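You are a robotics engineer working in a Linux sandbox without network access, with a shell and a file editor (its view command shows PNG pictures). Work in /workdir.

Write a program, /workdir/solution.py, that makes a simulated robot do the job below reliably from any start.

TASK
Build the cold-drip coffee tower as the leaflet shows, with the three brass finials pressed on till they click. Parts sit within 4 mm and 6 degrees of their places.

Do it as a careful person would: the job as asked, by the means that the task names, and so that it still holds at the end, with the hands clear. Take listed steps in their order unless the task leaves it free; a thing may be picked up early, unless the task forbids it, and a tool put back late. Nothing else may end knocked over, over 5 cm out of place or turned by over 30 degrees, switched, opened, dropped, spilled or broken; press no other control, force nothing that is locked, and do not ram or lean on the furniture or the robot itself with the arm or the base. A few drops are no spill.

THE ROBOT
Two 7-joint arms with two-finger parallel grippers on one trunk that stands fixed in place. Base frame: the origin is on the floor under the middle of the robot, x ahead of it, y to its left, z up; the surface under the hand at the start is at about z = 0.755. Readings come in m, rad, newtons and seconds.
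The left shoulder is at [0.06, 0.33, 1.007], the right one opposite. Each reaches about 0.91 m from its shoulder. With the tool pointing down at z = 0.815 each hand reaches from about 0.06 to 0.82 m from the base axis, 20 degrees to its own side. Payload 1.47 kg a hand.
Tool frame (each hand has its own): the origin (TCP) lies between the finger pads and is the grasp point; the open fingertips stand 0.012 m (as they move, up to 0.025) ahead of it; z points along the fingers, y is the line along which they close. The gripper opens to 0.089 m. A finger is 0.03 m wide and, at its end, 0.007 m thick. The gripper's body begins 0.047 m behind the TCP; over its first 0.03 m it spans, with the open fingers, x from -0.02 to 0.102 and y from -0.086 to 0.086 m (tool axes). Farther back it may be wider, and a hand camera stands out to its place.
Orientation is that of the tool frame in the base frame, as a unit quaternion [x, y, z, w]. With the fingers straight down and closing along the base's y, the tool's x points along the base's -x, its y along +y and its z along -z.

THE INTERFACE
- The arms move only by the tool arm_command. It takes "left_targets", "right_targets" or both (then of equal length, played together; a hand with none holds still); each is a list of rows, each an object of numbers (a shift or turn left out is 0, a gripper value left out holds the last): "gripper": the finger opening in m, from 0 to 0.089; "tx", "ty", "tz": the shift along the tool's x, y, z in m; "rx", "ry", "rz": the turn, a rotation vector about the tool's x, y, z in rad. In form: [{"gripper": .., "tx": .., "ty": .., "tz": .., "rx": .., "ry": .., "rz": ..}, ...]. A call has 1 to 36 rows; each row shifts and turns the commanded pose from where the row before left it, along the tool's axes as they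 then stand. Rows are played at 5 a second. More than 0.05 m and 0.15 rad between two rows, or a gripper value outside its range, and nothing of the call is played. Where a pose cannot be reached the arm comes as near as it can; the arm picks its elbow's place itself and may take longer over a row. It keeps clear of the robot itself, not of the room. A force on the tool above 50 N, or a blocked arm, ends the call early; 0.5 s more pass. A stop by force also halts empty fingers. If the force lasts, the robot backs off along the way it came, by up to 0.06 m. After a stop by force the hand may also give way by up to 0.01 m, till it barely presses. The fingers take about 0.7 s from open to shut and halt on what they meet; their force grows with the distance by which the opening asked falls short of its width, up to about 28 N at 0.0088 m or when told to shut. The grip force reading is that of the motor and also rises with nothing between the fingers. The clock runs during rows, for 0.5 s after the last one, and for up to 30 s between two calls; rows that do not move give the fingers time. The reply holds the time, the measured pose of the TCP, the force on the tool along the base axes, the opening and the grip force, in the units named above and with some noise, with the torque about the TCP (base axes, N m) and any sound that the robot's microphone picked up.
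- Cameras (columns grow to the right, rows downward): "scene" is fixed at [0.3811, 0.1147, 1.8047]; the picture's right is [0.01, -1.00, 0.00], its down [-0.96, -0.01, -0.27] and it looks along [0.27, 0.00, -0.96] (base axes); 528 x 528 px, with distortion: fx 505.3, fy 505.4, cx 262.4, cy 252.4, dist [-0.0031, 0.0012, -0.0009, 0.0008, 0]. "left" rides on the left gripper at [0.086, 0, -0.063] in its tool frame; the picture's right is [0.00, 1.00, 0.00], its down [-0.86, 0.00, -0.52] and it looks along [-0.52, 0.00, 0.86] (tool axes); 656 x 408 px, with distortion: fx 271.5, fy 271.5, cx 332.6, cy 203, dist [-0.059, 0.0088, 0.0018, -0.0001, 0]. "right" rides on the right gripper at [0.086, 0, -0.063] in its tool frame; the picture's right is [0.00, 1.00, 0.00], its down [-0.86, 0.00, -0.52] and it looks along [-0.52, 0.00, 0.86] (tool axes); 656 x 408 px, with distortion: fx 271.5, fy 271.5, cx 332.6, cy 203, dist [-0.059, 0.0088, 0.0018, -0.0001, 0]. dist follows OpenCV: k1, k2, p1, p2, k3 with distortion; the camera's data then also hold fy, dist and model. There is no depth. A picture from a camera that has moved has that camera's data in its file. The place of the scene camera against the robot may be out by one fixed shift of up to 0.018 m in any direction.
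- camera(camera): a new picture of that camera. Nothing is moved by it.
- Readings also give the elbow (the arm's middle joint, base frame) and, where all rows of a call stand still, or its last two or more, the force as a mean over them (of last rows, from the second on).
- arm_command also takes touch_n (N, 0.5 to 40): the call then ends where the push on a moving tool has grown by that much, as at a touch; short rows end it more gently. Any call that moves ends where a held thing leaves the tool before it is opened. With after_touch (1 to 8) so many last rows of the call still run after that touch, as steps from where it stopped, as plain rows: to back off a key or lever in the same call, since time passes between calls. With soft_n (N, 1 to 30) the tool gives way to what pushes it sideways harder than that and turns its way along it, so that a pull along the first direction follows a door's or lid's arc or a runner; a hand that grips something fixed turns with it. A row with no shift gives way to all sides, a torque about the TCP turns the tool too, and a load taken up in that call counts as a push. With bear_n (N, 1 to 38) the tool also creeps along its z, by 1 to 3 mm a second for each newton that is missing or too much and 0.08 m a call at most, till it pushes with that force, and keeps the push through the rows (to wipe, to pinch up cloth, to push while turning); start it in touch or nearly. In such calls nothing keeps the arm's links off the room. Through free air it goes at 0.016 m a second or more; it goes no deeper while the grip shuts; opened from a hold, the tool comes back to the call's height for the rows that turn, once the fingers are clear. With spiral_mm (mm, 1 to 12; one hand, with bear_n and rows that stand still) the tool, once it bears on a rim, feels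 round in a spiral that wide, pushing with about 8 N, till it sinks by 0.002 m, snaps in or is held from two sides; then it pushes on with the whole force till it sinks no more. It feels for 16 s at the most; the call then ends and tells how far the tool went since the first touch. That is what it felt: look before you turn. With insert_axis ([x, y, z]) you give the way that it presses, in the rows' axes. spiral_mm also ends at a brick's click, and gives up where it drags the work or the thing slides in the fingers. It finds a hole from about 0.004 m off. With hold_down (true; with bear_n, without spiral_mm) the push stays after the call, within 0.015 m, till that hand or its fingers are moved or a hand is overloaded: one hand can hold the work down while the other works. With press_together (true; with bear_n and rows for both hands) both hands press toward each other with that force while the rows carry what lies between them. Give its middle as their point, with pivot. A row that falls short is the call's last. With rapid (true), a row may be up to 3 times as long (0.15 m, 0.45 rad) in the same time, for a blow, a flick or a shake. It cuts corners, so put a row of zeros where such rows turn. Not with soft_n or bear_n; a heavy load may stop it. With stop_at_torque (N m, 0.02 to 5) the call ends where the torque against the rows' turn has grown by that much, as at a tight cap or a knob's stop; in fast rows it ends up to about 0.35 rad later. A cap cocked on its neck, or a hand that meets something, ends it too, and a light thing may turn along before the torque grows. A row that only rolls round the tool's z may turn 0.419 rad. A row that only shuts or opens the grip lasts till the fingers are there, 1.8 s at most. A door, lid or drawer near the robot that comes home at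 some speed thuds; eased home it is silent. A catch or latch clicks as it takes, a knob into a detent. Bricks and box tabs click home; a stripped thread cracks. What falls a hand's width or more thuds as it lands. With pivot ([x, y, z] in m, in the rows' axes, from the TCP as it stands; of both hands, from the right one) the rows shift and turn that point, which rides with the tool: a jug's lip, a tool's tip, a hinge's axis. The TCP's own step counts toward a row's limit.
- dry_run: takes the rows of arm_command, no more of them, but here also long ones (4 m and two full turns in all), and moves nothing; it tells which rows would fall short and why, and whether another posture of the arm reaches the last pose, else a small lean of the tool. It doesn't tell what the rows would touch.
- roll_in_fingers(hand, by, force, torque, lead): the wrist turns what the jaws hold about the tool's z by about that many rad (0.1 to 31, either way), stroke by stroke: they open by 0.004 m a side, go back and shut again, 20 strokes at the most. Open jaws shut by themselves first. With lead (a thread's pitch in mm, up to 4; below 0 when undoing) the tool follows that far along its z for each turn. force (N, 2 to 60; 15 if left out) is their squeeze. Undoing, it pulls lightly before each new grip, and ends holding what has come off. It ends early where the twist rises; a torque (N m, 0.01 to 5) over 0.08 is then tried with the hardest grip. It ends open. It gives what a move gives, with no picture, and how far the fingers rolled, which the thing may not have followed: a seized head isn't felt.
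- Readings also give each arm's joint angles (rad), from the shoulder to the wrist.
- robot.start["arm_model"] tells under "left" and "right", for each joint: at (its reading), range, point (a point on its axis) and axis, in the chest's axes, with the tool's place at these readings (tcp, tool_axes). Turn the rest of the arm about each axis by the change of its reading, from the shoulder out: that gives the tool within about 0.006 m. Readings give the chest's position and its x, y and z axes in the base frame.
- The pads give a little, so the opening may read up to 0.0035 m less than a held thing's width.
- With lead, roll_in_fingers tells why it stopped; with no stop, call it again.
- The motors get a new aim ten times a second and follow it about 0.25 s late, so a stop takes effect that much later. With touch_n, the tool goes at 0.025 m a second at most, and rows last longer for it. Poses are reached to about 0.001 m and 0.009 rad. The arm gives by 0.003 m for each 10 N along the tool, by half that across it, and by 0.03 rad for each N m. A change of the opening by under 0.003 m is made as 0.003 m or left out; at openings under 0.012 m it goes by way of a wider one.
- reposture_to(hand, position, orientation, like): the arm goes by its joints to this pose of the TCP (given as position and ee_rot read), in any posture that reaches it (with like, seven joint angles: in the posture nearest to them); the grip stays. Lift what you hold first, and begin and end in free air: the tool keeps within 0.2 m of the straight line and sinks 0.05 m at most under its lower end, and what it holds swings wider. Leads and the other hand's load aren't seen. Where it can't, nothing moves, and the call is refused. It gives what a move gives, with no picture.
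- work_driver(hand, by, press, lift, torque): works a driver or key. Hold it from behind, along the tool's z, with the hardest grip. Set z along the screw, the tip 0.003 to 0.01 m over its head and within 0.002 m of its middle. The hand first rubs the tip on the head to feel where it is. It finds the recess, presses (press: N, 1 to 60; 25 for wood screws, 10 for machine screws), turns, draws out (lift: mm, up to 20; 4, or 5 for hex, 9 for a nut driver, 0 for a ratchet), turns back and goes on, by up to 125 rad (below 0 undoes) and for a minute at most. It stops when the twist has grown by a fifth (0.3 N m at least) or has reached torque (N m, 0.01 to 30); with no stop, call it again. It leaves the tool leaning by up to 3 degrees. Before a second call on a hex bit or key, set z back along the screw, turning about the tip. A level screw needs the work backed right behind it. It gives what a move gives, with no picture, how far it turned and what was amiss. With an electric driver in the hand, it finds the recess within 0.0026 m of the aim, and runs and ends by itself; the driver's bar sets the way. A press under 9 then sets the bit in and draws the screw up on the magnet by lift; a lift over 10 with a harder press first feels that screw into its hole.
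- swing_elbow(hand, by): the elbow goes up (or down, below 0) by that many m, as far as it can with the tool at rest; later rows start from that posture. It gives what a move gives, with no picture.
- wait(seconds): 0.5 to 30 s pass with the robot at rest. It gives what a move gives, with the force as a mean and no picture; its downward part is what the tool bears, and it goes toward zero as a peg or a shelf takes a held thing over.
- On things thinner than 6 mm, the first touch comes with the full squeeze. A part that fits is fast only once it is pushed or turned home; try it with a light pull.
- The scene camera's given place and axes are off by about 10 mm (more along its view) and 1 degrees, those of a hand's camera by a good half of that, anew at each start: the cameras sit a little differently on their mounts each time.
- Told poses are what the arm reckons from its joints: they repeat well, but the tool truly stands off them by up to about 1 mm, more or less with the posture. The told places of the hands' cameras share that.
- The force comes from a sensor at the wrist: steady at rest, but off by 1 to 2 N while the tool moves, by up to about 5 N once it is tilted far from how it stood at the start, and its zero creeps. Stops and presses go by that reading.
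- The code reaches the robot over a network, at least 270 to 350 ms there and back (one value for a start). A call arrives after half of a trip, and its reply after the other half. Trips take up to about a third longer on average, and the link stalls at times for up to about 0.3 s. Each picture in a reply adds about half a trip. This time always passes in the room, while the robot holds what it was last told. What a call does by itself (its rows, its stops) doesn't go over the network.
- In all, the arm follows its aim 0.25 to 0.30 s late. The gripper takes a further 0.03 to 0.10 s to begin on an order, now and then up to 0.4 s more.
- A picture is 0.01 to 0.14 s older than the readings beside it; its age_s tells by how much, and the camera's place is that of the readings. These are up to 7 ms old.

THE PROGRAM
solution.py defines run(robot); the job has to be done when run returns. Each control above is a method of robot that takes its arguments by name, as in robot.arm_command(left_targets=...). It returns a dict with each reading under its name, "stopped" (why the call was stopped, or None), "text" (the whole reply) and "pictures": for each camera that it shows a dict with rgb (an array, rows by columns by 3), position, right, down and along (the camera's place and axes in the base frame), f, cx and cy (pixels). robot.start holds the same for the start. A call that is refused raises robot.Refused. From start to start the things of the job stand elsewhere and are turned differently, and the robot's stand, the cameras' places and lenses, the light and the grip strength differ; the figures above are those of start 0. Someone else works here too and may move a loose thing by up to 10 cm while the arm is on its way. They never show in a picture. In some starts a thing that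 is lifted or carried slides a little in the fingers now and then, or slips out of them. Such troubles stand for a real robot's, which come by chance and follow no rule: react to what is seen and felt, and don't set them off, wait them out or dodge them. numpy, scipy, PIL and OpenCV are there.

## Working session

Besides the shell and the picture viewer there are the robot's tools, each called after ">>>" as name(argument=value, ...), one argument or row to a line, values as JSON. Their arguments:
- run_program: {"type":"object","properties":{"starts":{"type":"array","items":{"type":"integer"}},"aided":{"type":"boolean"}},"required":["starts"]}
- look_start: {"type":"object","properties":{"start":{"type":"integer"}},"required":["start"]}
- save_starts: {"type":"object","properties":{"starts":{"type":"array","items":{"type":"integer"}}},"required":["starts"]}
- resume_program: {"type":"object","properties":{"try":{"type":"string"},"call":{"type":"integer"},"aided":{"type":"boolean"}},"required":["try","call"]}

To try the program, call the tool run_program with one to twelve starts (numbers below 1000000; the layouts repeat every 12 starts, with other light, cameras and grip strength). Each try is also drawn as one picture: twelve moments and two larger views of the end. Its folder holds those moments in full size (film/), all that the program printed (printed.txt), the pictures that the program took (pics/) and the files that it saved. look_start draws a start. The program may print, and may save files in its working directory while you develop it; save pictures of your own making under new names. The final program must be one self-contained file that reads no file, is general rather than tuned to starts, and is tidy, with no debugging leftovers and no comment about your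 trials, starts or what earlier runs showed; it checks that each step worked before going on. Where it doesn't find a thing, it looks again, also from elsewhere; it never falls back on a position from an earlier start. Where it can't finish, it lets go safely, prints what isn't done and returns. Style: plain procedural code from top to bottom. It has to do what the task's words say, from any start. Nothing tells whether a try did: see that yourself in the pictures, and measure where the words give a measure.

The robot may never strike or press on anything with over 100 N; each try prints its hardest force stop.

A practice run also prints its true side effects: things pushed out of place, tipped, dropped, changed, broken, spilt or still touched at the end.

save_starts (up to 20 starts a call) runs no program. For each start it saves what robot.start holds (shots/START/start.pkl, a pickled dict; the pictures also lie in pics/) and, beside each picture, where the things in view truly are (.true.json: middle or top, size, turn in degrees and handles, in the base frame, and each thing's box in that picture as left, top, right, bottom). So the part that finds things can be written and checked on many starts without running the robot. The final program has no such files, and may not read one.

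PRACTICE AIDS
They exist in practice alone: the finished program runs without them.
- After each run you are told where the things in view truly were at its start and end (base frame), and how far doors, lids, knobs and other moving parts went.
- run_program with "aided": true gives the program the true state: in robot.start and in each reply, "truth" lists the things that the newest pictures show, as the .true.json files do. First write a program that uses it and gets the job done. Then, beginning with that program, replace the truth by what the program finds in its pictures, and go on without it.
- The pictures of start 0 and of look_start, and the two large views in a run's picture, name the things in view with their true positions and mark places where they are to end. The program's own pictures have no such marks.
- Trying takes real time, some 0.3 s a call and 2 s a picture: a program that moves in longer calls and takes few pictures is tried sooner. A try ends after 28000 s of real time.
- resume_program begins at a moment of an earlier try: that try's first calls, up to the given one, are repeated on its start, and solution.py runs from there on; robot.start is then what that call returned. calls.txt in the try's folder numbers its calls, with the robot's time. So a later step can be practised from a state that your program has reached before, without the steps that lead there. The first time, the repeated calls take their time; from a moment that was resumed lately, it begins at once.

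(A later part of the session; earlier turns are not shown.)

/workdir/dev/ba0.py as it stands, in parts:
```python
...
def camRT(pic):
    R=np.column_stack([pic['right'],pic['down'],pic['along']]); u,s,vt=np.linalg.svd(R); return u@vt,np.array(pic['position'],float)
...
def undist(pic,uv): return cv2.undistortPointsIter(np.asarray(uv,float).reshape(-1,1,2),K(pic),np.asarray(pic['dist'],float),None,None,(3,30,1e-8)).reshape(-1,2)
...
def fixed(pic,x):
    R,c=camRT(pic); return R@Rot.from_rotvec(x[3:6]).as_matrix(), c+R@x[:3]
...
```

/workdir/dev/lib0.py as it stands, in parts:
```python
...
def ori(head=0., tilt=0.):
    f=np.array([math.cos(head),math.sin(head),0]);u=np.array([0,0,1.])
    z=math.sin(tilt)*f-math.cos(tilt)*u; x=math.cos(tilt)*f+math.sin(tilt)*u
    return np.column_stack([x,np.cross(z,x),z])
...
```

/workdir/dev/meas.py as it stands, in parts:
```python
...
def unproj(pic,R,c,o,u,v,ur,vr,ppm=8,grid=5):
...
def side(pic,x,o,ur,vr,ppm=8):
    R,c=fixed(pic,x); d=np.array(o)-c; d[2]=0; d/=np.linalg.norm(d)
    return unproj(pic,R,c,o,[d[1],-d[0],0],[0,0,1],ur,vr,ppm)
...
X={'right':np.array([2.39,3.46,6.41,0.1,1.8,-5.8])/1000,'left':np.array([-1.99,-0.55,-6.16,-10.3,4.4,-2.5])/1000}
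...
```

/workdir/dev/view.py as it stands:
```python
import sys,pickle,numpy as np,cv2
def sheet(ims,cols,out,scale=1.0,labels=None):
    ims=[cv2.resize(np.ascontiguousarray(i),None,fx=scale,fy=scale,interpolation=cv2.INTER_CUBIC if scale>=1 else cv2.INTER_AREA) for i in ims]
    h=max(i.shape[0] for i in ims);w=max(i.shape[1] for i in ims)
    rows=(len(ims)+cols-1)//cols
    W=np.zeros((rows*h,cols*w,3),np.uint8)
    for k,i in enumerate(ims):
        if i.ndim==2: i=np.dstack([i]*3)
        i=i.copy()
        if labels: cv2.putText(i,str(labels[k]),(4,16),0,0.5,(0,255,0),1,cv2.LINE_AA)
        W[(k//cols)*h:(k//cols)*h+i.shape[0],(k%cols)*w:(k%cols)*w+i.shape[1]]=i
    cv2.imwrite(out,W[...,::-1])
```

View /workdir/v/a.png

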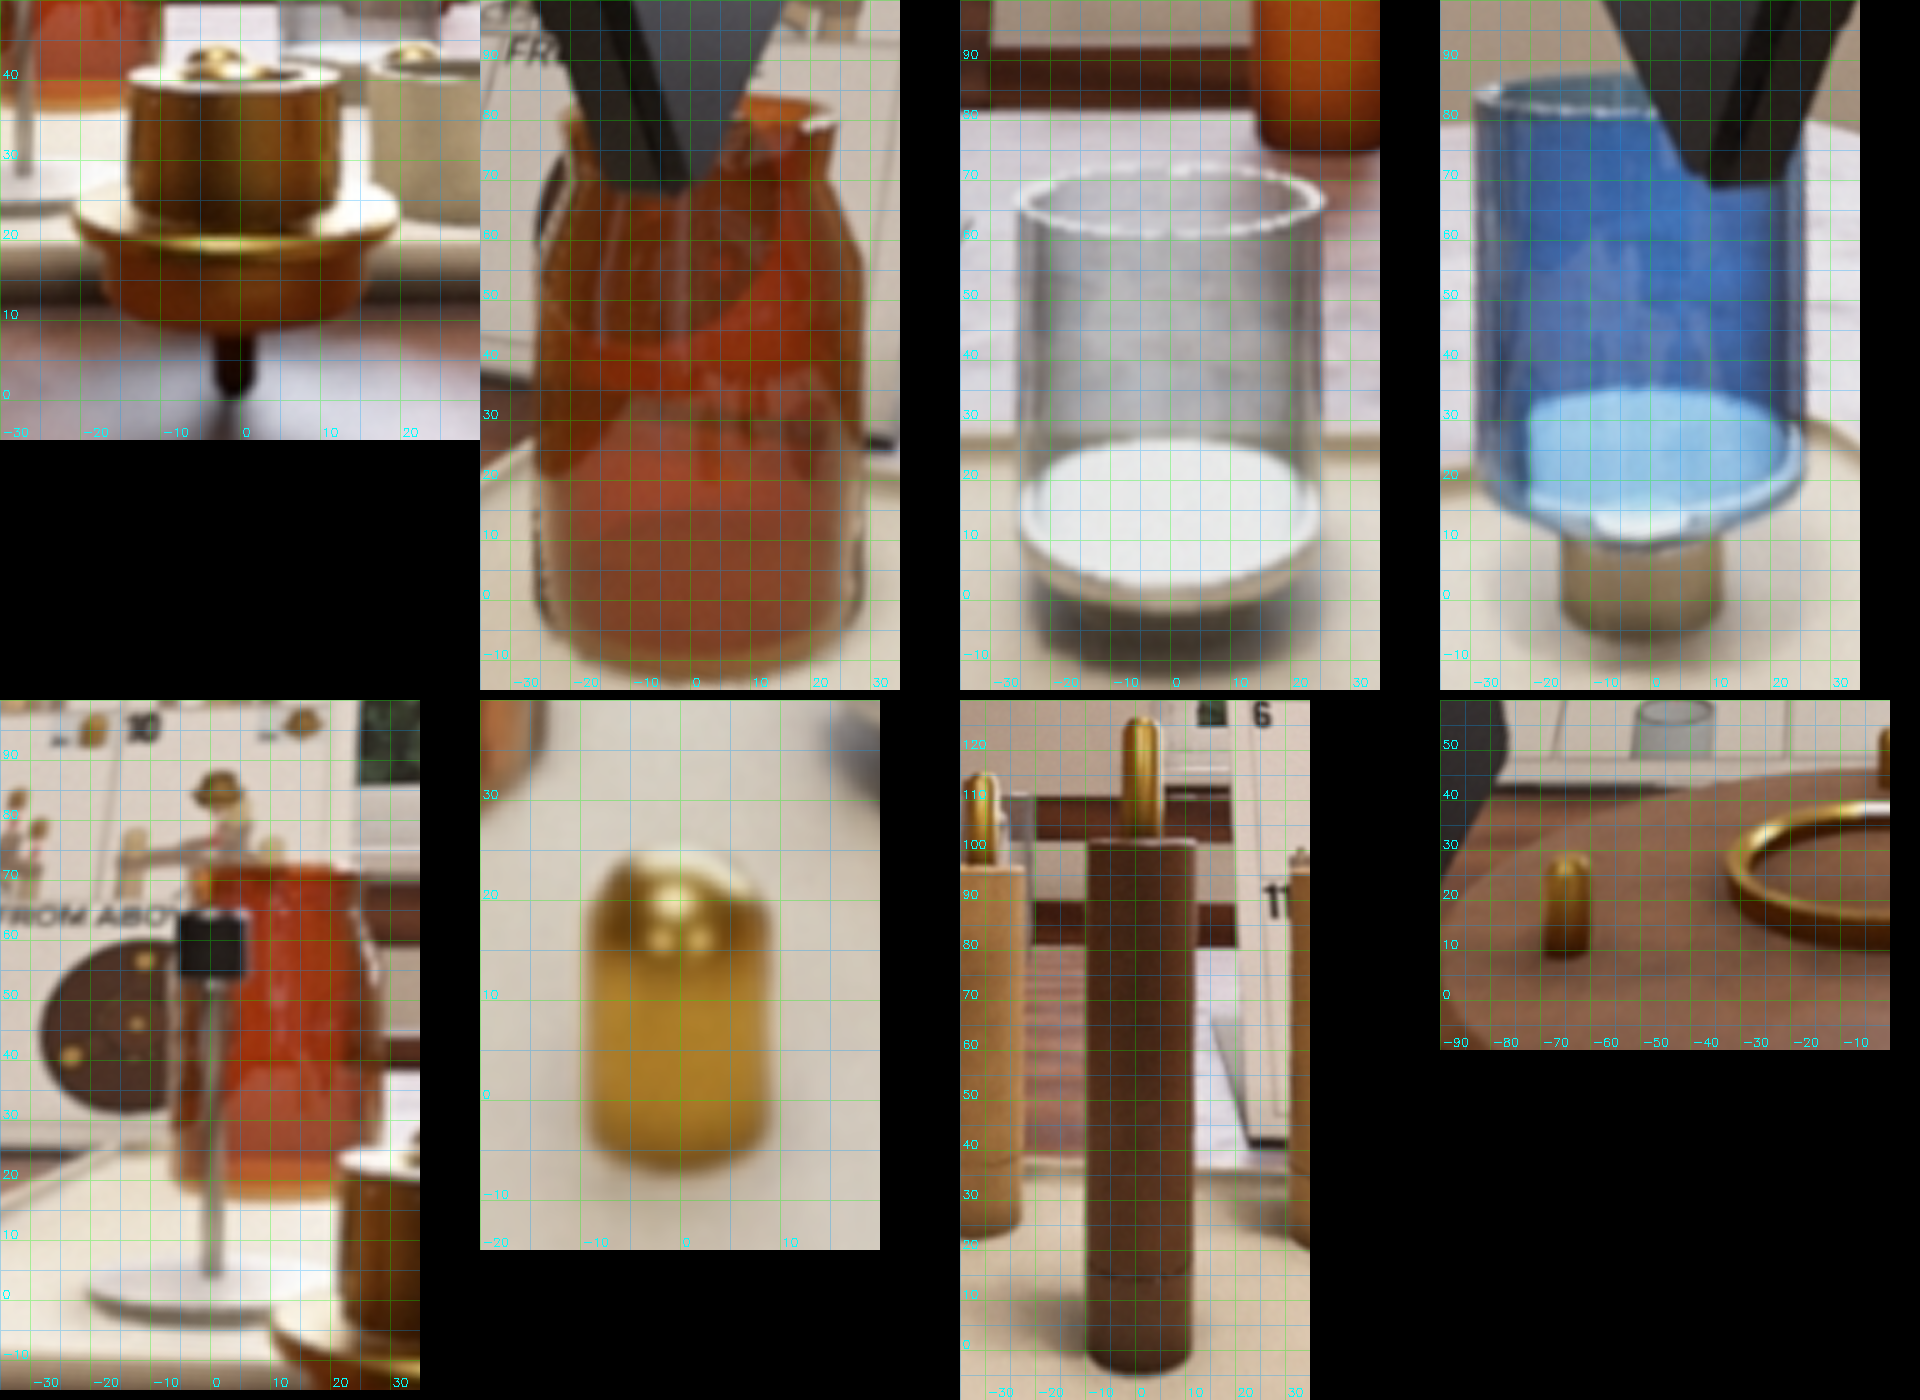

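View /workdir/v/b.png

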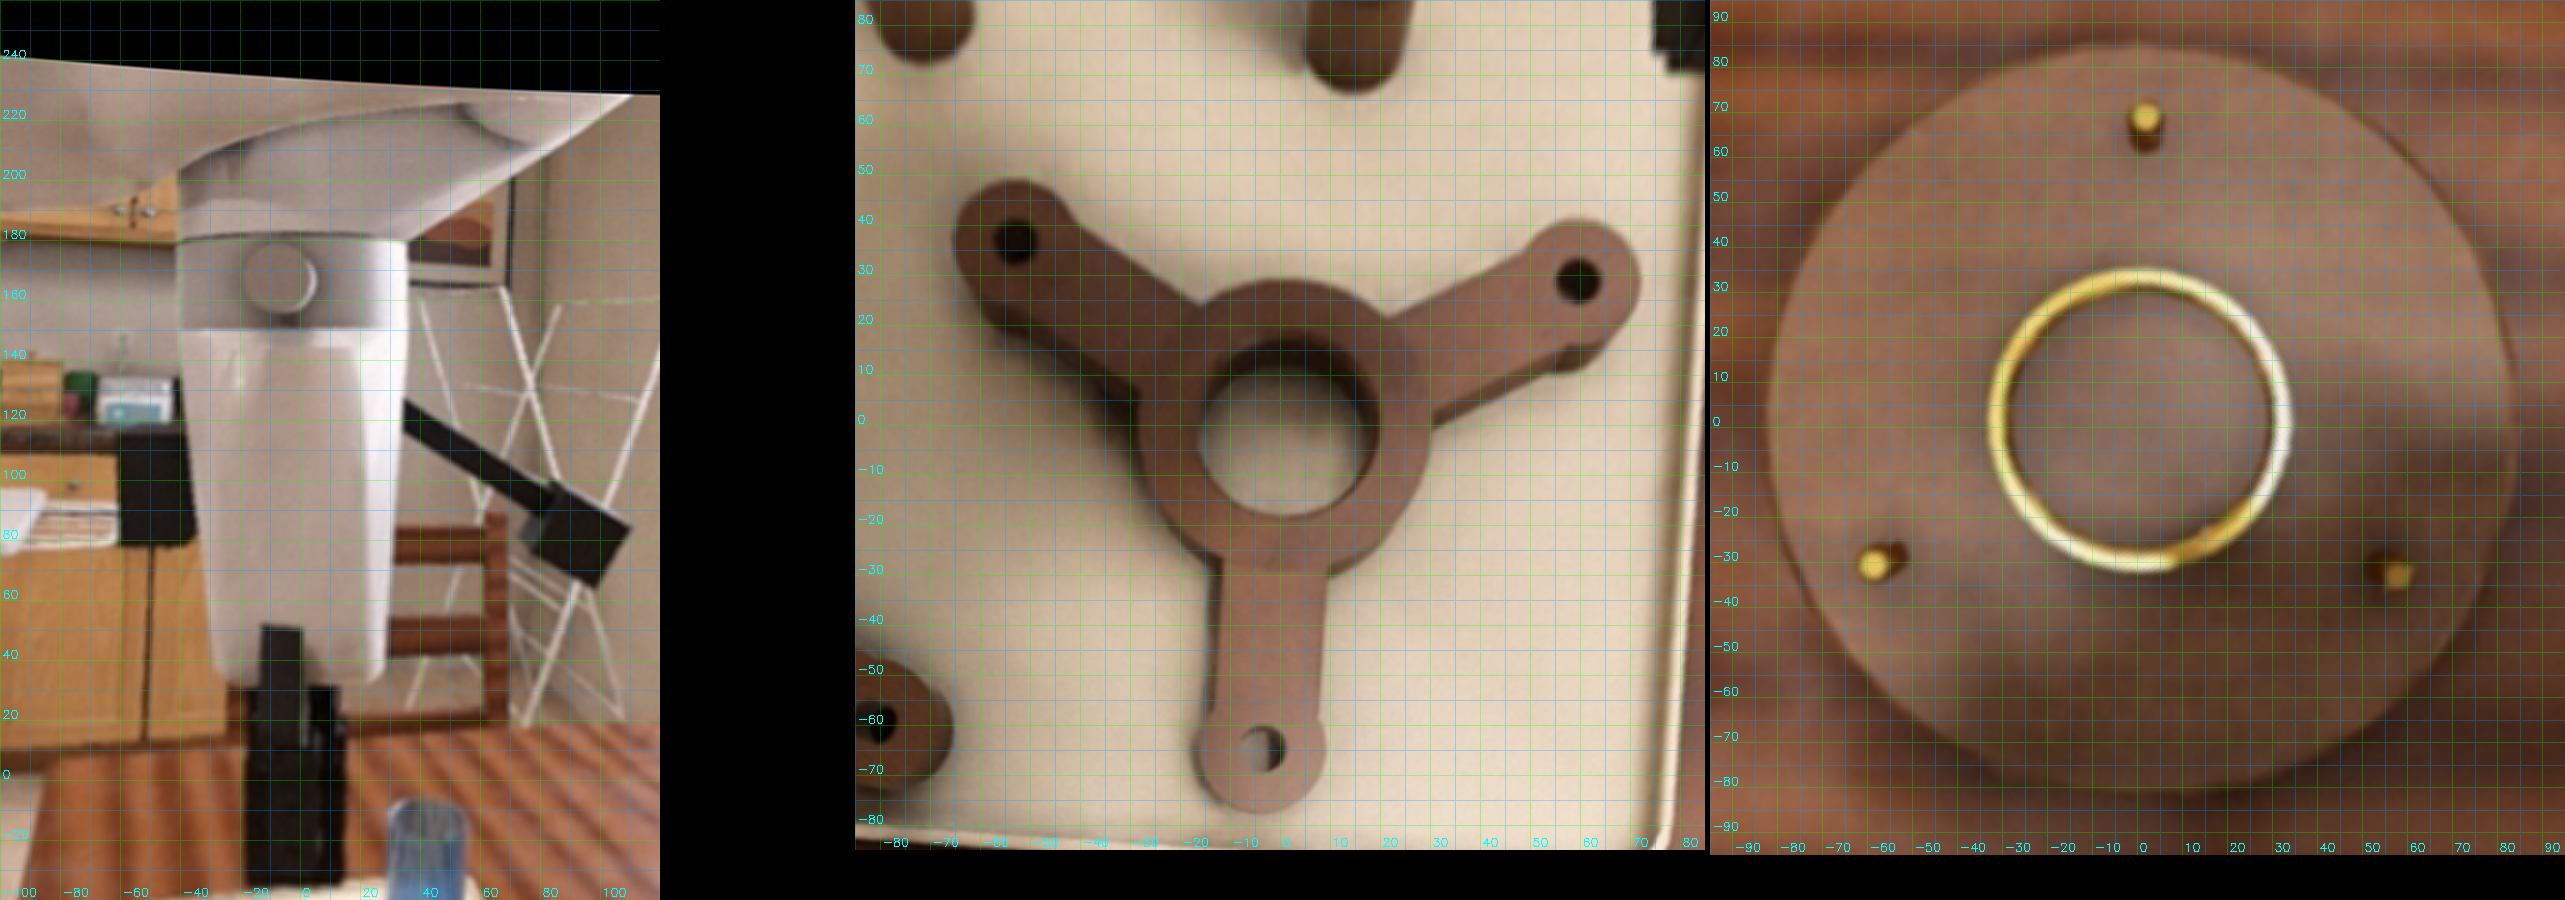

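```bash
cd /workdir; cat > dev/t2.py <<'EOF'
import sys; sys.path.insert(0,'dev')
from meas import *
P=pickle.load(open('runs/004_start2/pics.pkl','rb'))+pickle.load(open('runs/003_start2/pics.pkl','rb'))
d={(p['cam'],p['tag']):p for p in P}
ims=[]
for t in ['w0.000','w0.040','w0.089']:
    p=d['right',t]; pic=dict(p['pic']); pic['rgb']=(255*(pic['rgb']/255.)**0.5).astype(np.uint8)
    R,c=fixed(pic,X['right']); Rt=Rot.from_quat(p['read']['right_ee_rot']).as_matrix()
    o=np.array(pic['position'])-Rt@[0.0863,0,-0.063]
    ims.append(unproj(pic,R,c,o+Rt[:,0]*0.015,Rt[:,1],Rt[:,2],(-75,75),(-50,35),6))
p=d['left','front89']; R,c=fixed(p['pic'],X['left']); Rt=Rot.from_quat(p['read']['right_ee_rot']).as_matrix()
ims.append(unproj(p['pic'],R,c,p['read']['right_position'],Rt[:,1],-Rt[:,2],(-140,140),(-30,130),3,10))
sheet(ims,2,'v/a.png')
# leaflet corners by triangulation
def ray(p,uv):
    R,c=fixed(p['pic'],X[p['cam']]) if p['cam']!='scene' else camRT(p['pic']); v=R@np.r_[undist(p['pic'],[uv])[0],1]; return c,v/np.linalg.norm(v)
def tri(L):
    A=0;b=0
    for p,uv in L:
        c,v=ray(p,uv); M=np.eye(3)-np.outer(v,v); A=A+M; b=b+M@c
    return np.linalg.solve(A,b)
f=lambda x,y,k=0:(655-x/2.4,407-(y-k*979)/2.4)
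l2,l3=d['right','leaf2'],d['right','leaf3']
print('bl',tri([(l2,f(139,686)),(l3,f(511,1677,1))]))
print('br',tri([(l2,f(1046,703)),(l3,f(1421,1673,1))]))
print('5',tri([(l2,f(1049,68)),(l3,f(1461,1065,1))]))
print('1',tri([(l2,f(107,86)),(l3,f(512,1046,1))]))
s=d['scene','scene']
print('tl',tri([(l2,f(83,10)),(s,(295,9))]))
print('tr',tri([(l3,f(1485,990,1)),(s,(475,137))]))
sheet([d['scene','scene']['pic']['rgb'],d['right','leaf1']['pic']['rgb'][::-1,::-1]],2,'v/b.png',1.5)
EOF
python3 dev/t2.py
```

```text
bl [0.74670337 0.20873895 0.75962303]
br [ 0.7463702  -0.21141202  0.7589629 ]
5 [ 0.88033983 -0.20080914  0.99233972]
1 [0.88065437 0.19929068 0.99150147]
tl [0.89961988 0.21740271 1.01821379]
tr [ 0.88928762 -0.20210437  1.01945604]
```

View /workdir/v/a.png

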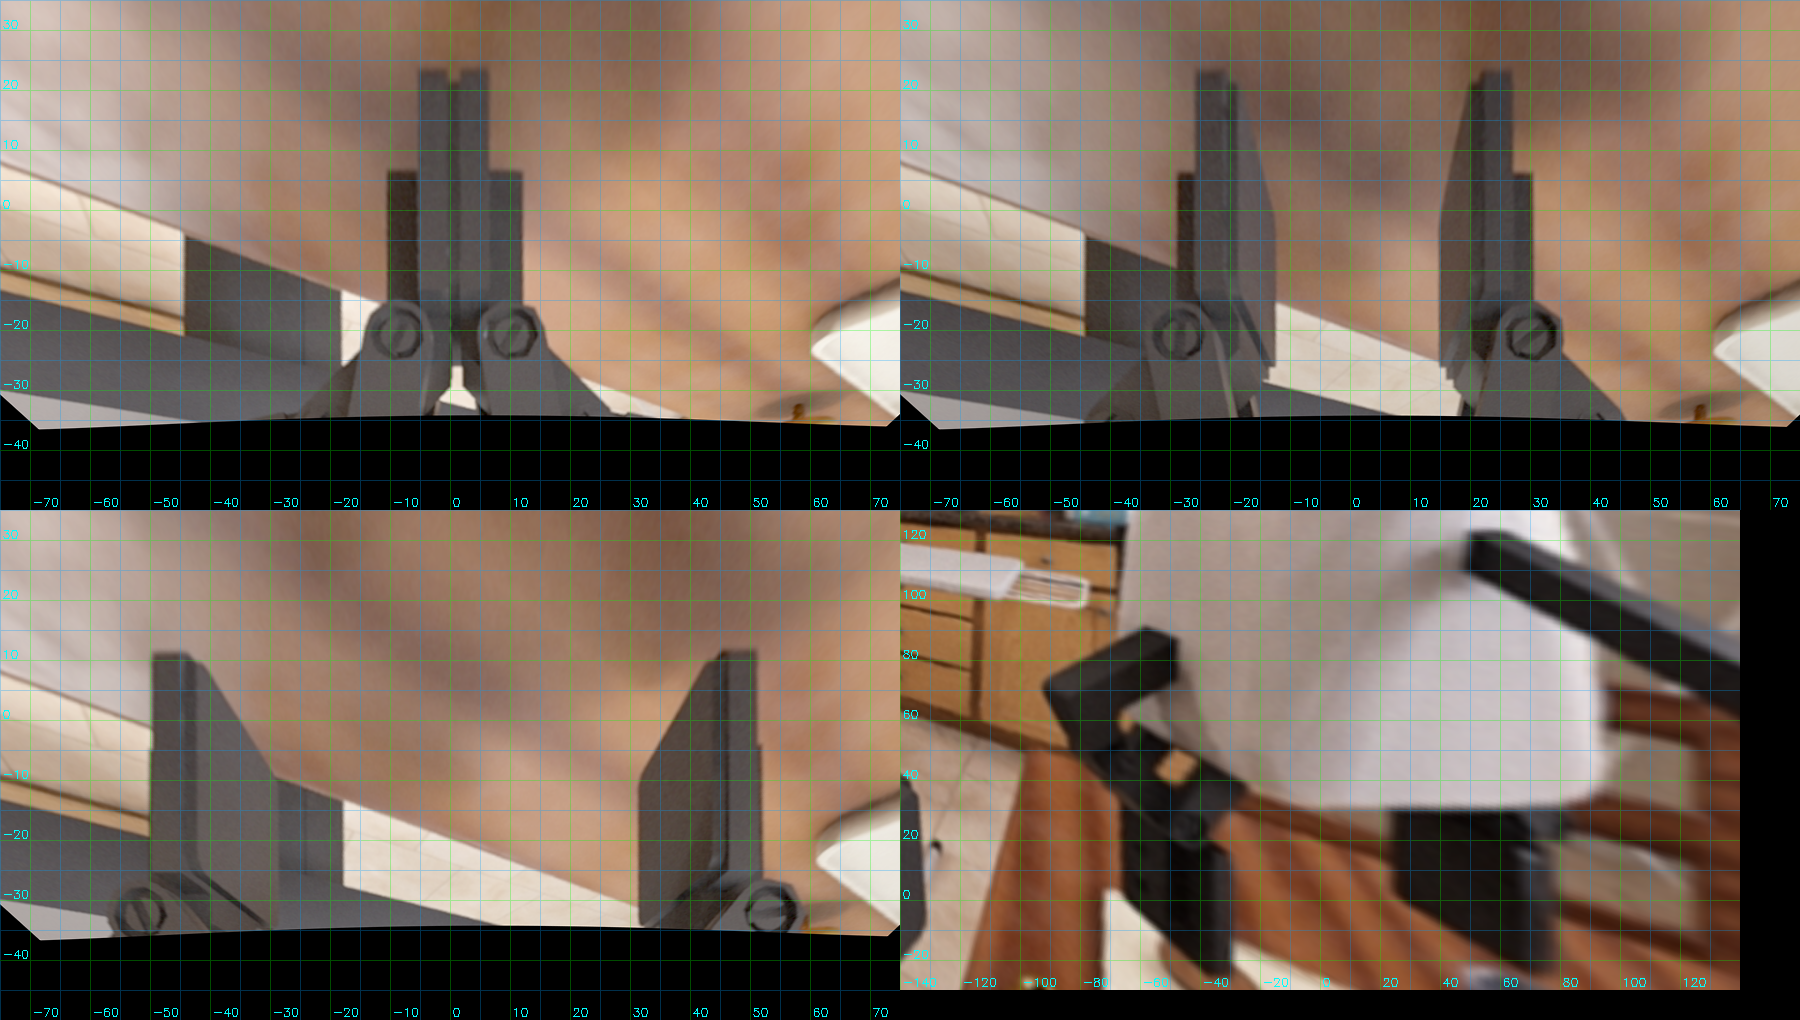

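View /workdir/v/b.png

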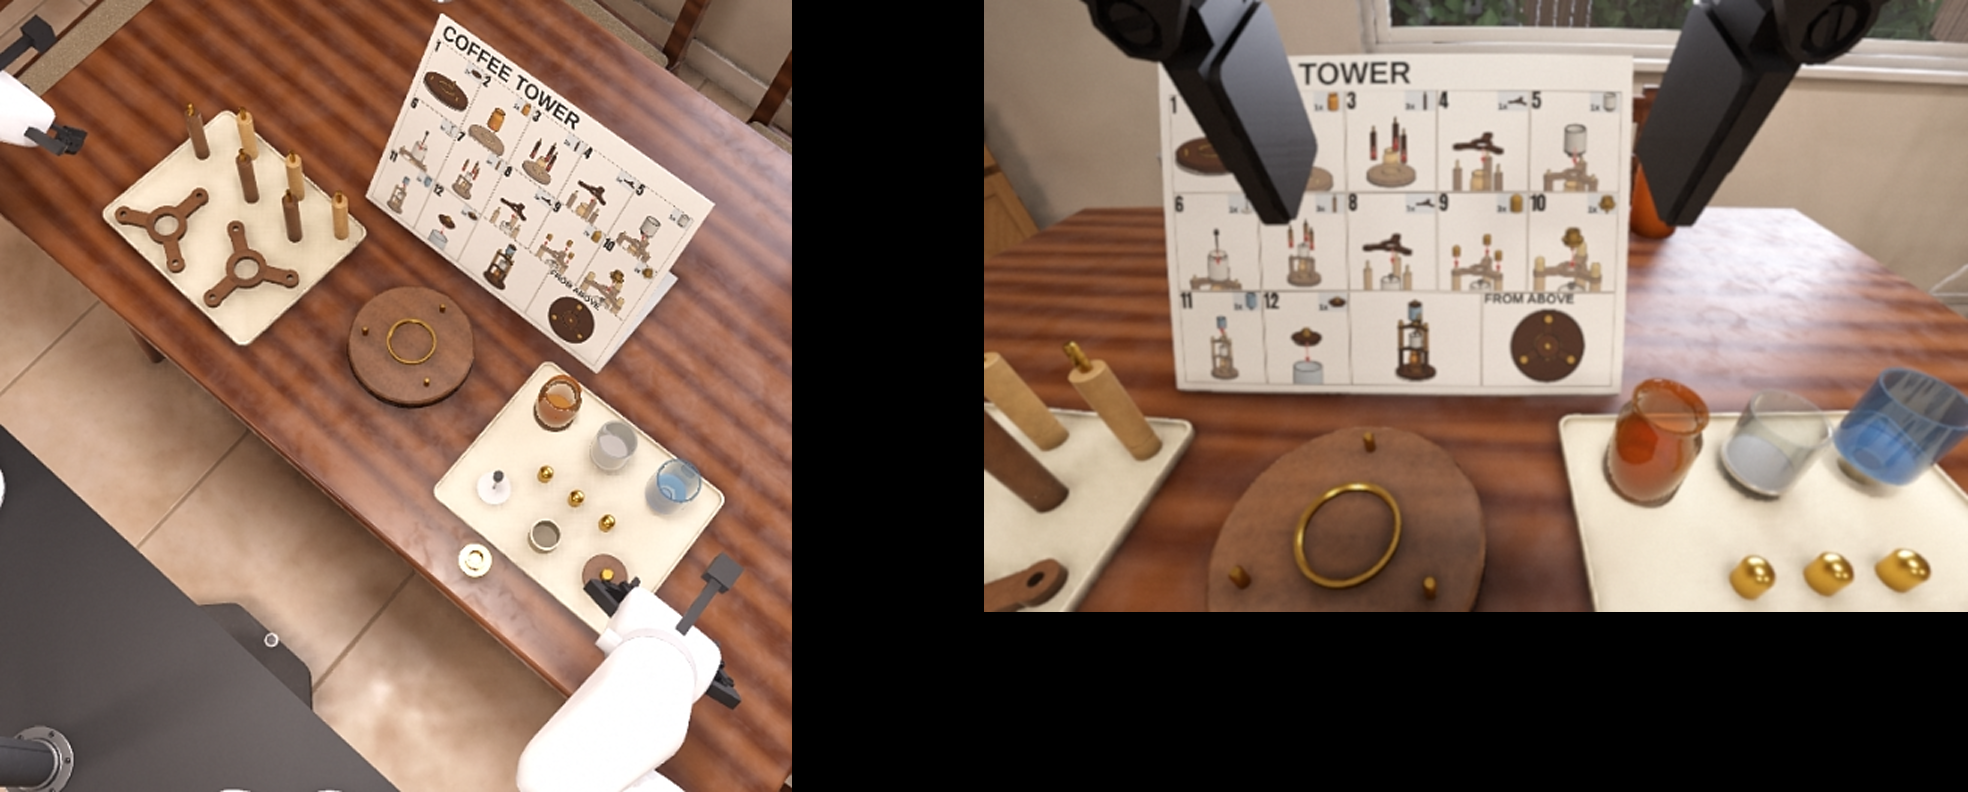

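```bash
cd /workdir; mkdir -p src; cat > src/a_geometry.py <<'EOF'
"""Builds the cold-drip coffee tower with two arms and their hand cameras."""
import math

import cv2
import numpy as np
from scipy.spatial.transform import Rotation

MM = 0.001
DEG = math.pi / 180
UP = np.array([0.0, 0.0, 1.0])
HANDS = ("left", "right")
SHOULDER = {"left": np.array([0.06, 0.33, 1.007]), "right": np.array([0.06, -0.33, 1.007])}
TABLE = 0.755
TRAY_FLOOR = 0.760
PIN_CIRCLE = 65
THIRDS = (0, 120 * DEG, 240 * DEG)


# ---------------------------------------------------------------- poses

def pose(place=(0, 0, 0), turn=(0, 0, 0)):
    """A 4 x 4 pose from a place and a rotation vector."""
    T = np.eye(4)
    T[:3, :3] = cv2.Rodrigues(np.array(turn, float))[0]
    T[:3, 3] = place
    return T


def inverse(T):
    return np.linalg.inv(T)


def apply(T, points):
    return np.asarray(points) @ T[:3, :3].T + T[:3, 3]


def shifted(T, by):
    moved = T.copy()
    moved[:3, 3] += by
    return moved


def turn_between(A, B):
    """The rotation vector, in the axes of A, that turns A into B."""
    return Rotation.from_matrix(A[:3, :3].T @ B[:3, :3]).as_rotvec()


def blend(A, B, share):
    T = A @ pose(turn=share * turn_between(A, B))
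    T[:3, 3] = A[:3, 3] + share * (B[:3, 3] - A[:3, 3])
    return T


def tool_pose(place, heading, tilt):
    """Fingers down, leaning towards the heading by tilt; the camera is on the heading's side."""
    return pose(place, heading * UP) @ pose(turn=(math.pi, 0, 0)) @ pose(turn=(0, tilt, 0))


def unit(v):
    return v / np.maximum(np.linalg.norm(v, axis=-1, keepdims=True), 1e-12)


def level(angle):
    return np.array([math.cos(angle), math.sin(angle), 0.0])


def azimuth(v):
    return math.atan2(v[1], v[0])


def wrap(angle):
    return (angle + math.pi) % (2 * math.pi) - math.pi


# ---------------------------------------------------------------- shapes, in mm from the middle of the foot

def lathe(*profile, at=(0, 0)):
    """A turned solid; its (radius, height) profile runs outwards at the foot and inwards at the top."""
    return np.array([*at, 0.0]) * MM, np.array(profile, float) * MM


def box(xs, ys, zs, frame=np.eye(4)):
    low, high = np.sort(np.array([xs, ys, zs], float).T, axis=0) * MM
    return frame @ pose((low + high) / 2), (high - low) / 2


def post(length):
    return [lathe((0, 0), (11, 0), (11, length), (4, length), (4, length + 20), (2.6, length + 24), (0, length + 24))]


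PINS = [PIN_CIRCLE * level(a)[:2] for a in THIRDS]
SHAPES = {
    "base": {"lathes": [lathe((0, 0), (85, 0), (88, 6), (88, 21), (85, 24), (34, 24), (34, 29), (30, 29), (30, 24), (0, 24))]
             + [lathe((4, 24), (4, 36), (2.6, 40), (0, 40), at=pin) for pin in PINS]},
    "carafe": {"lathes": [lathe((0, 0), (28, 0), (28, 55), (22, 70), (23.5, 83), (21, 83))]},
    "dark post": {"lathes": post(100)},
    "pale post": {"lathes": post(92)},
    "bracket": {"lathes": [lathe((18, 0), (29.5, 0), (29.5, 10), (18, 10), (18, 0))]
                + [lathe((4.7, 0), (12.5, 0), (12.5, 10), (4.7, 10), (4.7, 0), at=pin) for pin in PINS],
                "boxes": [box((27, 58), (-10, 10), (0, 10), pose(turn=a * UP)) for a in THIRDS]},
    "chamber": {"lathes": [lathe((0, 0), (16.7, 0), (16.7, 10), (26, 10), (26, 68), (23.5, 68))]},
    "filter": {"lathes": [lathe((0, 0), (22, 0), (22, 3), (2, 3), (2, 54), (6.3, 54), (6.3, 66), (0, 66))]},
    "finial": {"lathes": [lathe((0, 0), (9.5, 0), (9.5, 16.5), (8.8, 20.1), (6.7, 23.2), (3.6, 25.3), (0, 26))]},
    "nozzle": {"lathes": [lathe((0, 0), (2.7, 0), (2.7, 12), (16.7, 12), (16.7, 22), (20.5, 22), (20.5, 25), (13.2, 25),
                                (13.2, 41), (9, 41), (9, 27), (0, 27))]},
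    "reservoir": {"lathes": [lathe((0, 0), (8, 0), (8, 14), (28, 14), (28, 86), (25.5, 86))]},
    "lid": {"lathes": [lathe((0, 0), (24, 0), (24, 6), (28.5, 6), (28.5, 12), (8, 12), (8, 27), (0, 27))]},
    "holder": {"lathes": [lathe((21, 0), (21, 28), (18, 28), (18, 0))]},
    "leaflet": {"boxes": [box((0, 3), (-210, 210), (0, 297), pose(turn=(0, 30 * DEG, 0)))]},
}


def fingertip(opening):
    """How far the fingertips stand ahead of the tool's origin."""
    return 0.0245 - 2.7 * (opening - 0.021) ** 2


def hand_boxes(opening):
    """The hand as boxes in the tool frame, the fingers first."""
    gap, tip = opening / 2 / MM, fingertip(opening) / MM
    boxes = []
    for xs, ys, zs in (((-15.5, 15.5), (gap, gap + 6.5), (tip - 40, tip)),
                       ((-7, 7), (gap, gap + 13), (tip - 40, tip - 17)),
                       ((-19, 19), (gap, gap + 16), (tip - 62, tip - 38)),
                       ((-12, 12), (gap, gap + 29), (tip - 62, tip - 47)),
                       ((-12, 12), (gap, gap + 42), (-100, tip - 57))):
        boxes += [box(xs, side * np.array(ys), zs) for side in (-1, 1)]
    return boxes + [box((-33, 33), (-53, 53), (-100, -47)), box((-40, 40), (-55, 55), (-190, -100)),
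                    box((-50, 50), (-50, 50), (-300, -190)), box((66, 112), (-20, 20), (-102, -56)),
                    box((30, 80), (-8, 8), (-130, -80))]


def surface_points(shape, spacing):
    """Points all over a shape."""
    points = []
    for centre, profile in shape.get("lathes", ()):
        for a, b in zip(profile, profile[1:]):
            for r, z in np.linspace(a, b, 2 + int(np.linalg.norm(b - a) / spacing)):
                angles = np.linspace(0, 2 * math.pi, 4 + int(2 * math.pi * r / spacing), endpoint=False)
                points.append(centre + np.c_[r * np.cos(angles), r * np.sin(angles), np.full(len(angles), z)])
    for frame, half in shape.get("boxes", ()):
        axes = [np.linspace(-h, h, 2 + int(2 * h / spacing)) for h in half]
        points.append(apply(frame, np.stack(np.meshgrid(*axes), -1).reshape(-1, 3)))
    return np.vstack(points)


for name, outline in SHAPES.items():
    outline["points"] = surface_points(outline, 0.012 if name in ("leaflet", "base") else 0.005)
    outline["height"] = outline["points"][:, 2].max()
    outline["radius"] = np.linalg.norm(outline["points"][:, :2], axis=1).max()


def points_of(thing):
    return apply(thing["pose"], SHAPES[thing["kind"]]["points"])


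def box_distance(boxes, points):
    """The least distance from any of the points to any of the boxes; below zero inside."""
    least = 1.0
    for frame, half in boxes if len(points) else ():
        beyond = np.abs((points - frame[:3, 3]) @ frame[:3, :3]) - half
        distance = np.linalg.norm(np.maximum(beyond, 0), axis=1) + np.minimum(beyond.max(axis=1), 0)
        least = min(least, distance.min())
    return least


def arm_posture(hand, tool):
    """Stretch (1 is straight), wrist joints 5 to 7, wrist and elbow with the elbow up."""
    axis = tool[:3, 2]
    flange = tool[:3, 3] - 0.247 * axis - SHOULDER[hand]
    out = level(azimuth(flange))
    offset = unit(out + 0.3 * UP - (out + 0.3 * UP) @ axis * axis)
    for _ in range(8):
        wrist = flange - 0.076 * offset
        span, out = np.linalg.norm(wrist), level(azimuth(wrist))
        slope = math.asin(wrist[2] / span) - math.acos(np.clip((span ** 2 + 0.0347) / (0.7024 * span), -1, 1))
        forearm = out * math.cos(slope - 0.2225) + UP * math.sin(slope - 0.2225)
        bend = math.atan2(forearm @ offset, forearm @ axis)
        offset = unit(offset + 2 * (forearm - forearm @ axis * axis))
    elbow = wrist - 0.3512 * (out * math.cos(slope) + UP * math.sin(slope))
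    hinge = np.cross(offset, axis)
    roll = math.acos(np.clip(hinge @ np.cross(UP, out), -1, 1))
    spin = math.atan2(offset @ tool[:3, 1], offset @ tool[:3, 0])
    return span / 0.6489, roll, bend, spin, wrist + SHOULDER[hand], elbow + SHOULDER[hand]
EOF
cat > dev/t3.py <<'EOF'
import pickle
exec(open('src/a_geometry.py').read())
np.set_printoptions(suppress=True,linewidth=200,precision=2)
P=pickle.load(open('runs/004_start2/pics.pkl','rb'))+pickle.load(open('runs/003_start2/pics.pkl','rb'))
for p in P:
    h=p['cam']
    if h=='scene': continue
    T=pose(p['read'][h+'_position'],Rotation.from_quat(p['read'][h+'_ee_rot']).as_rotvec())
    print(h,p['tag'],np.array(arm_posture(h,T)[:4]),np.array(p['read'][h+'_joint angles']))
print(tool_pose([0,0,0],0.3,0.5))
import sys; sys.path.insert(0,'dev'); exec(open('dev/lib0.py').read()); print(ori(0.3,0.5))
EOF
python3 dev/t3.py
```

```text
left park [ 0.48  0.28  0.72 -0.53] [-0.29 -0.61 -0.07  2.55  0.21  0.71 -0.48]
right park [0.48 0.29 0.72 0.55] [ 0.51 -0.84 -0.73  2.52 -0.6   0.82  0.12]
left cal0 [ 0.65  0.    0.37 -0.  ] [ 0.03  0.11  0.51  2.12 -0.12  0.38  0.09]
left cal1 [0.86 0.24 1.05 1.03] [ 0.35  0.49  0.31  1.47 -0.41  1.08  1.12]
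left cal2 [ 0.86  0.24  1.04 -1.03] [-0.11  0.6   0.8   1.48 -0.26  1.04 -0.75]
left cal3 [0.53 3.14 0.24 3.13] [-0.74  0.47  1.47  2.72  0.52 -0.85 -0.7 ]
left cal4 [0.61 1.34 0.37 1.72] [ 0.12  0.58  0.99  1.95  1.56 -0.98 -1.24]
left cal5 [ 0.61  1.34  0.38 -1.72] [-0.34  0.14  0.82  2.25  1.24  0.29 -1.66]
left cal6 [0.64 0.01 0.26 0.01] [ 0.35  0.18  0.18  2.17 -0.1   0.26  0.08]
left cal7 [ 0.83  0.    0.92 -0.01] [ 0.38  0.46  0.19  1.59 -0.1   0.93  0.06]
left cal8 [0.88 0.18 1.14 1.35] [ 0.64  0.55 -0.07  1.41 -0.14  1.13  1.33]
left cal9 [ 0.88  0.19  1.13 -1.36] [ 0.18  0.58  0.41  1.41 -0.06  1.12 -1.22]
right cal0 [0.67 0.02 0.39 0.02] [ 1.16  0.15 -0.62  2.08  0.21  0.4  -0.15]
right cal1 [0.87 0.24 1.06 1.03] [ 0.8   0.53 -0.41  1.43  0.47  1.11 -1.15]
right cal2 [ 0.87  0.24  1.05 -1.03] [ 1.23  0.66 -0.87  1.44  0.34  1.07  0.7 ]
right cal3 [ 0.54  3.13  0.24 -3.13] [ 1.71  0.28 -1.27  2.72 -0.32 -0.77  0.42]
right cal4 [0.62 1.33 0.38 1.7 ] [ 0.86  0.53 -0.84  1.92 -1.63 -0.9   1.26]
right cal5 [ 0.62  1.31  0.37 -1.68] [ 1.77  0.97 -1.57  1.88 -1.95 -0.63  2.86]
right cal6 [ 0.65  0.    0.26 -0.  ] [ 1.24  0.83 -1.24  1.54 -1.95 -0.94  2.33]
right cal7 [ 0.77  0.01  0.7  -0.01] [ 0.78  1.27 -1.54  0.55 -1.67 -1.52  2.82]
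right cal8 [0.77 0.03 0.7  0.09] [ 0.77  1.27 -1.52  0.53 -1.66 -1.53  2.75]
right cal9 [0.77 0.   0.71 0.  ] [ 0.75  1.28 -1.56  0.48 -1.64 -1.54  2.84]
right w0.089 [ 0.68  0.    0.68 -0.15] [ 1.29  1.34 -1.36  1.33 -1.84 -1.43  2.59]
right w0.070 [ 0.69  0.    0.69 -0.14] [ 1.28  1.34 -1.36  1.32 -1.85 -1.43  2.59]
right w0.056 [ 0.68  0.    0.68 -0.15] [ 1.29  1.33 -1.35  1.33 -1.86 -1.42  2.59]
right w0.040 [ 0.69  0.    0.68 -0.15] [ 1.29  1.33 -1.35  1.33 -1.86 -1.42  2.59]
right w0.028 [ 0.69  0.    0.68 -0.16] [ 1.29  1.33 -1.35  1.33 -1.86 -1.42  2.6 ]
right w0.018 [ 0.69  0.    0.68 -0.15] [ 1.28  1.33 -1.34  1.32 -1.87 -1.42  2.6 ]
right w0.000 [ 0.69  0.    0.68 -0.15] [ 1.28  1.32 -1.34  1.33 -1.87 -1.42  2.6 ]
left side89 [ 0.49  1.83  1.56 -2.38] [ 1.67 -1.62 -1.34  2.65  0.3   0.13 -1.67]
left side20 [ 0.49  1.83  1.56 -2.38] [ 1.67 -1.62 -1.34  2.65  0.3   0.13 -1.67]
left front20 [ 0.49  1.83  1.56 -2.38] [ 1.67 -1.62 -1.34  2.65  0.3   0.13 -1.67]
left front56 [ 0.49  1.83  1.56 -2.38] [ 1.67 -1.62 -1.34  2.65  0.3   0.13 -1.67]
left front89 [ 0.49  1.83  1.56 -2.38] [ 1.67 -1.62 -1.34  2.65  0.3   0.13 -1.67]
left back89 [ 0.49  1.83  1.56 -2.38] [ 1.67 -1.62 -1.34  2.65  0.3   0.13 -1.67]
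right leaf1 [0.74 0.26 0.82 2.49] [ 1.42  0.19 -0.97  1.88 -0.03  0.8  -2.64]
right leaf2 [0.8  0.23 0.76 2.59] [ 1.1   0.48 -0.83  1.68  0.28  0.76 -2.91]
right leaf3 [0.94 0.28 1.03 2.36] [ 1.05  0.83 -0.7   1.07  0.31  1.04 -2.63]
right base1 [0.86 0.01 1.03 2.56] [ 1.04  0.73 -0.64  1.47  0.46  1.1  -2.83]
right base2 [0.65 0.61 0.43 1.93] [ 1.57  0.51 -0.87  2.16  0.28  0.36 -2.57]
right noz1 [0.49 0.01 0.7  2.92] [ 1.62 -0.42 -1.41  2.5  -0.59  0.82 -2.48]
right noz2 [0.36 2.3  0.11 0.72] [ 0.99 -0.35 -0.92  2.9  -2.08  0.33 -1.11]
right tray1 [0.6  0.01 0.84 3.06] [ 1.81 -0.29 -1.69  2.25 -0.37  0.89 -2.78]
right tray2 [0.75 0.   0.98 3.08] [ 2.32 -0.58 -2.08  1.81 -0.57  1.1  -2.7 ]
right tray3 [ 0.49  0.92 -0.06  2.27] [ 2.27 -0.11 -2.36  2.46 -1.31  0.01 -1.95]
left br1 [ 0.66  0.01  0.82 -3.03] [-2.02 -0.42  2.06  2.09  0.48  0.9   2.92]
left post1 [ 0.58  1.87  0.03 -1.25] [-2.31 -0.17  2.65  2.55  0.63 -0.27  2.85]
left post2 [ 0.81  0.    1.11 -2.99] [-2.12 -0.72  1.96  1.61  0.69  1.29  2.87]
[[ 0.84  0.3   0.46  0.  ]
 [ 0.26 -0.96  0.14  0.  ]
 [ 0.48  0.   -0.88  0.  ]
 [ 0.    0.    0.    1.  ]]
[[ 0.84  0.3   0.46]
 [ 0.26 -0.96  0.14]
 [ 0.48  0.   -0.88]]
```

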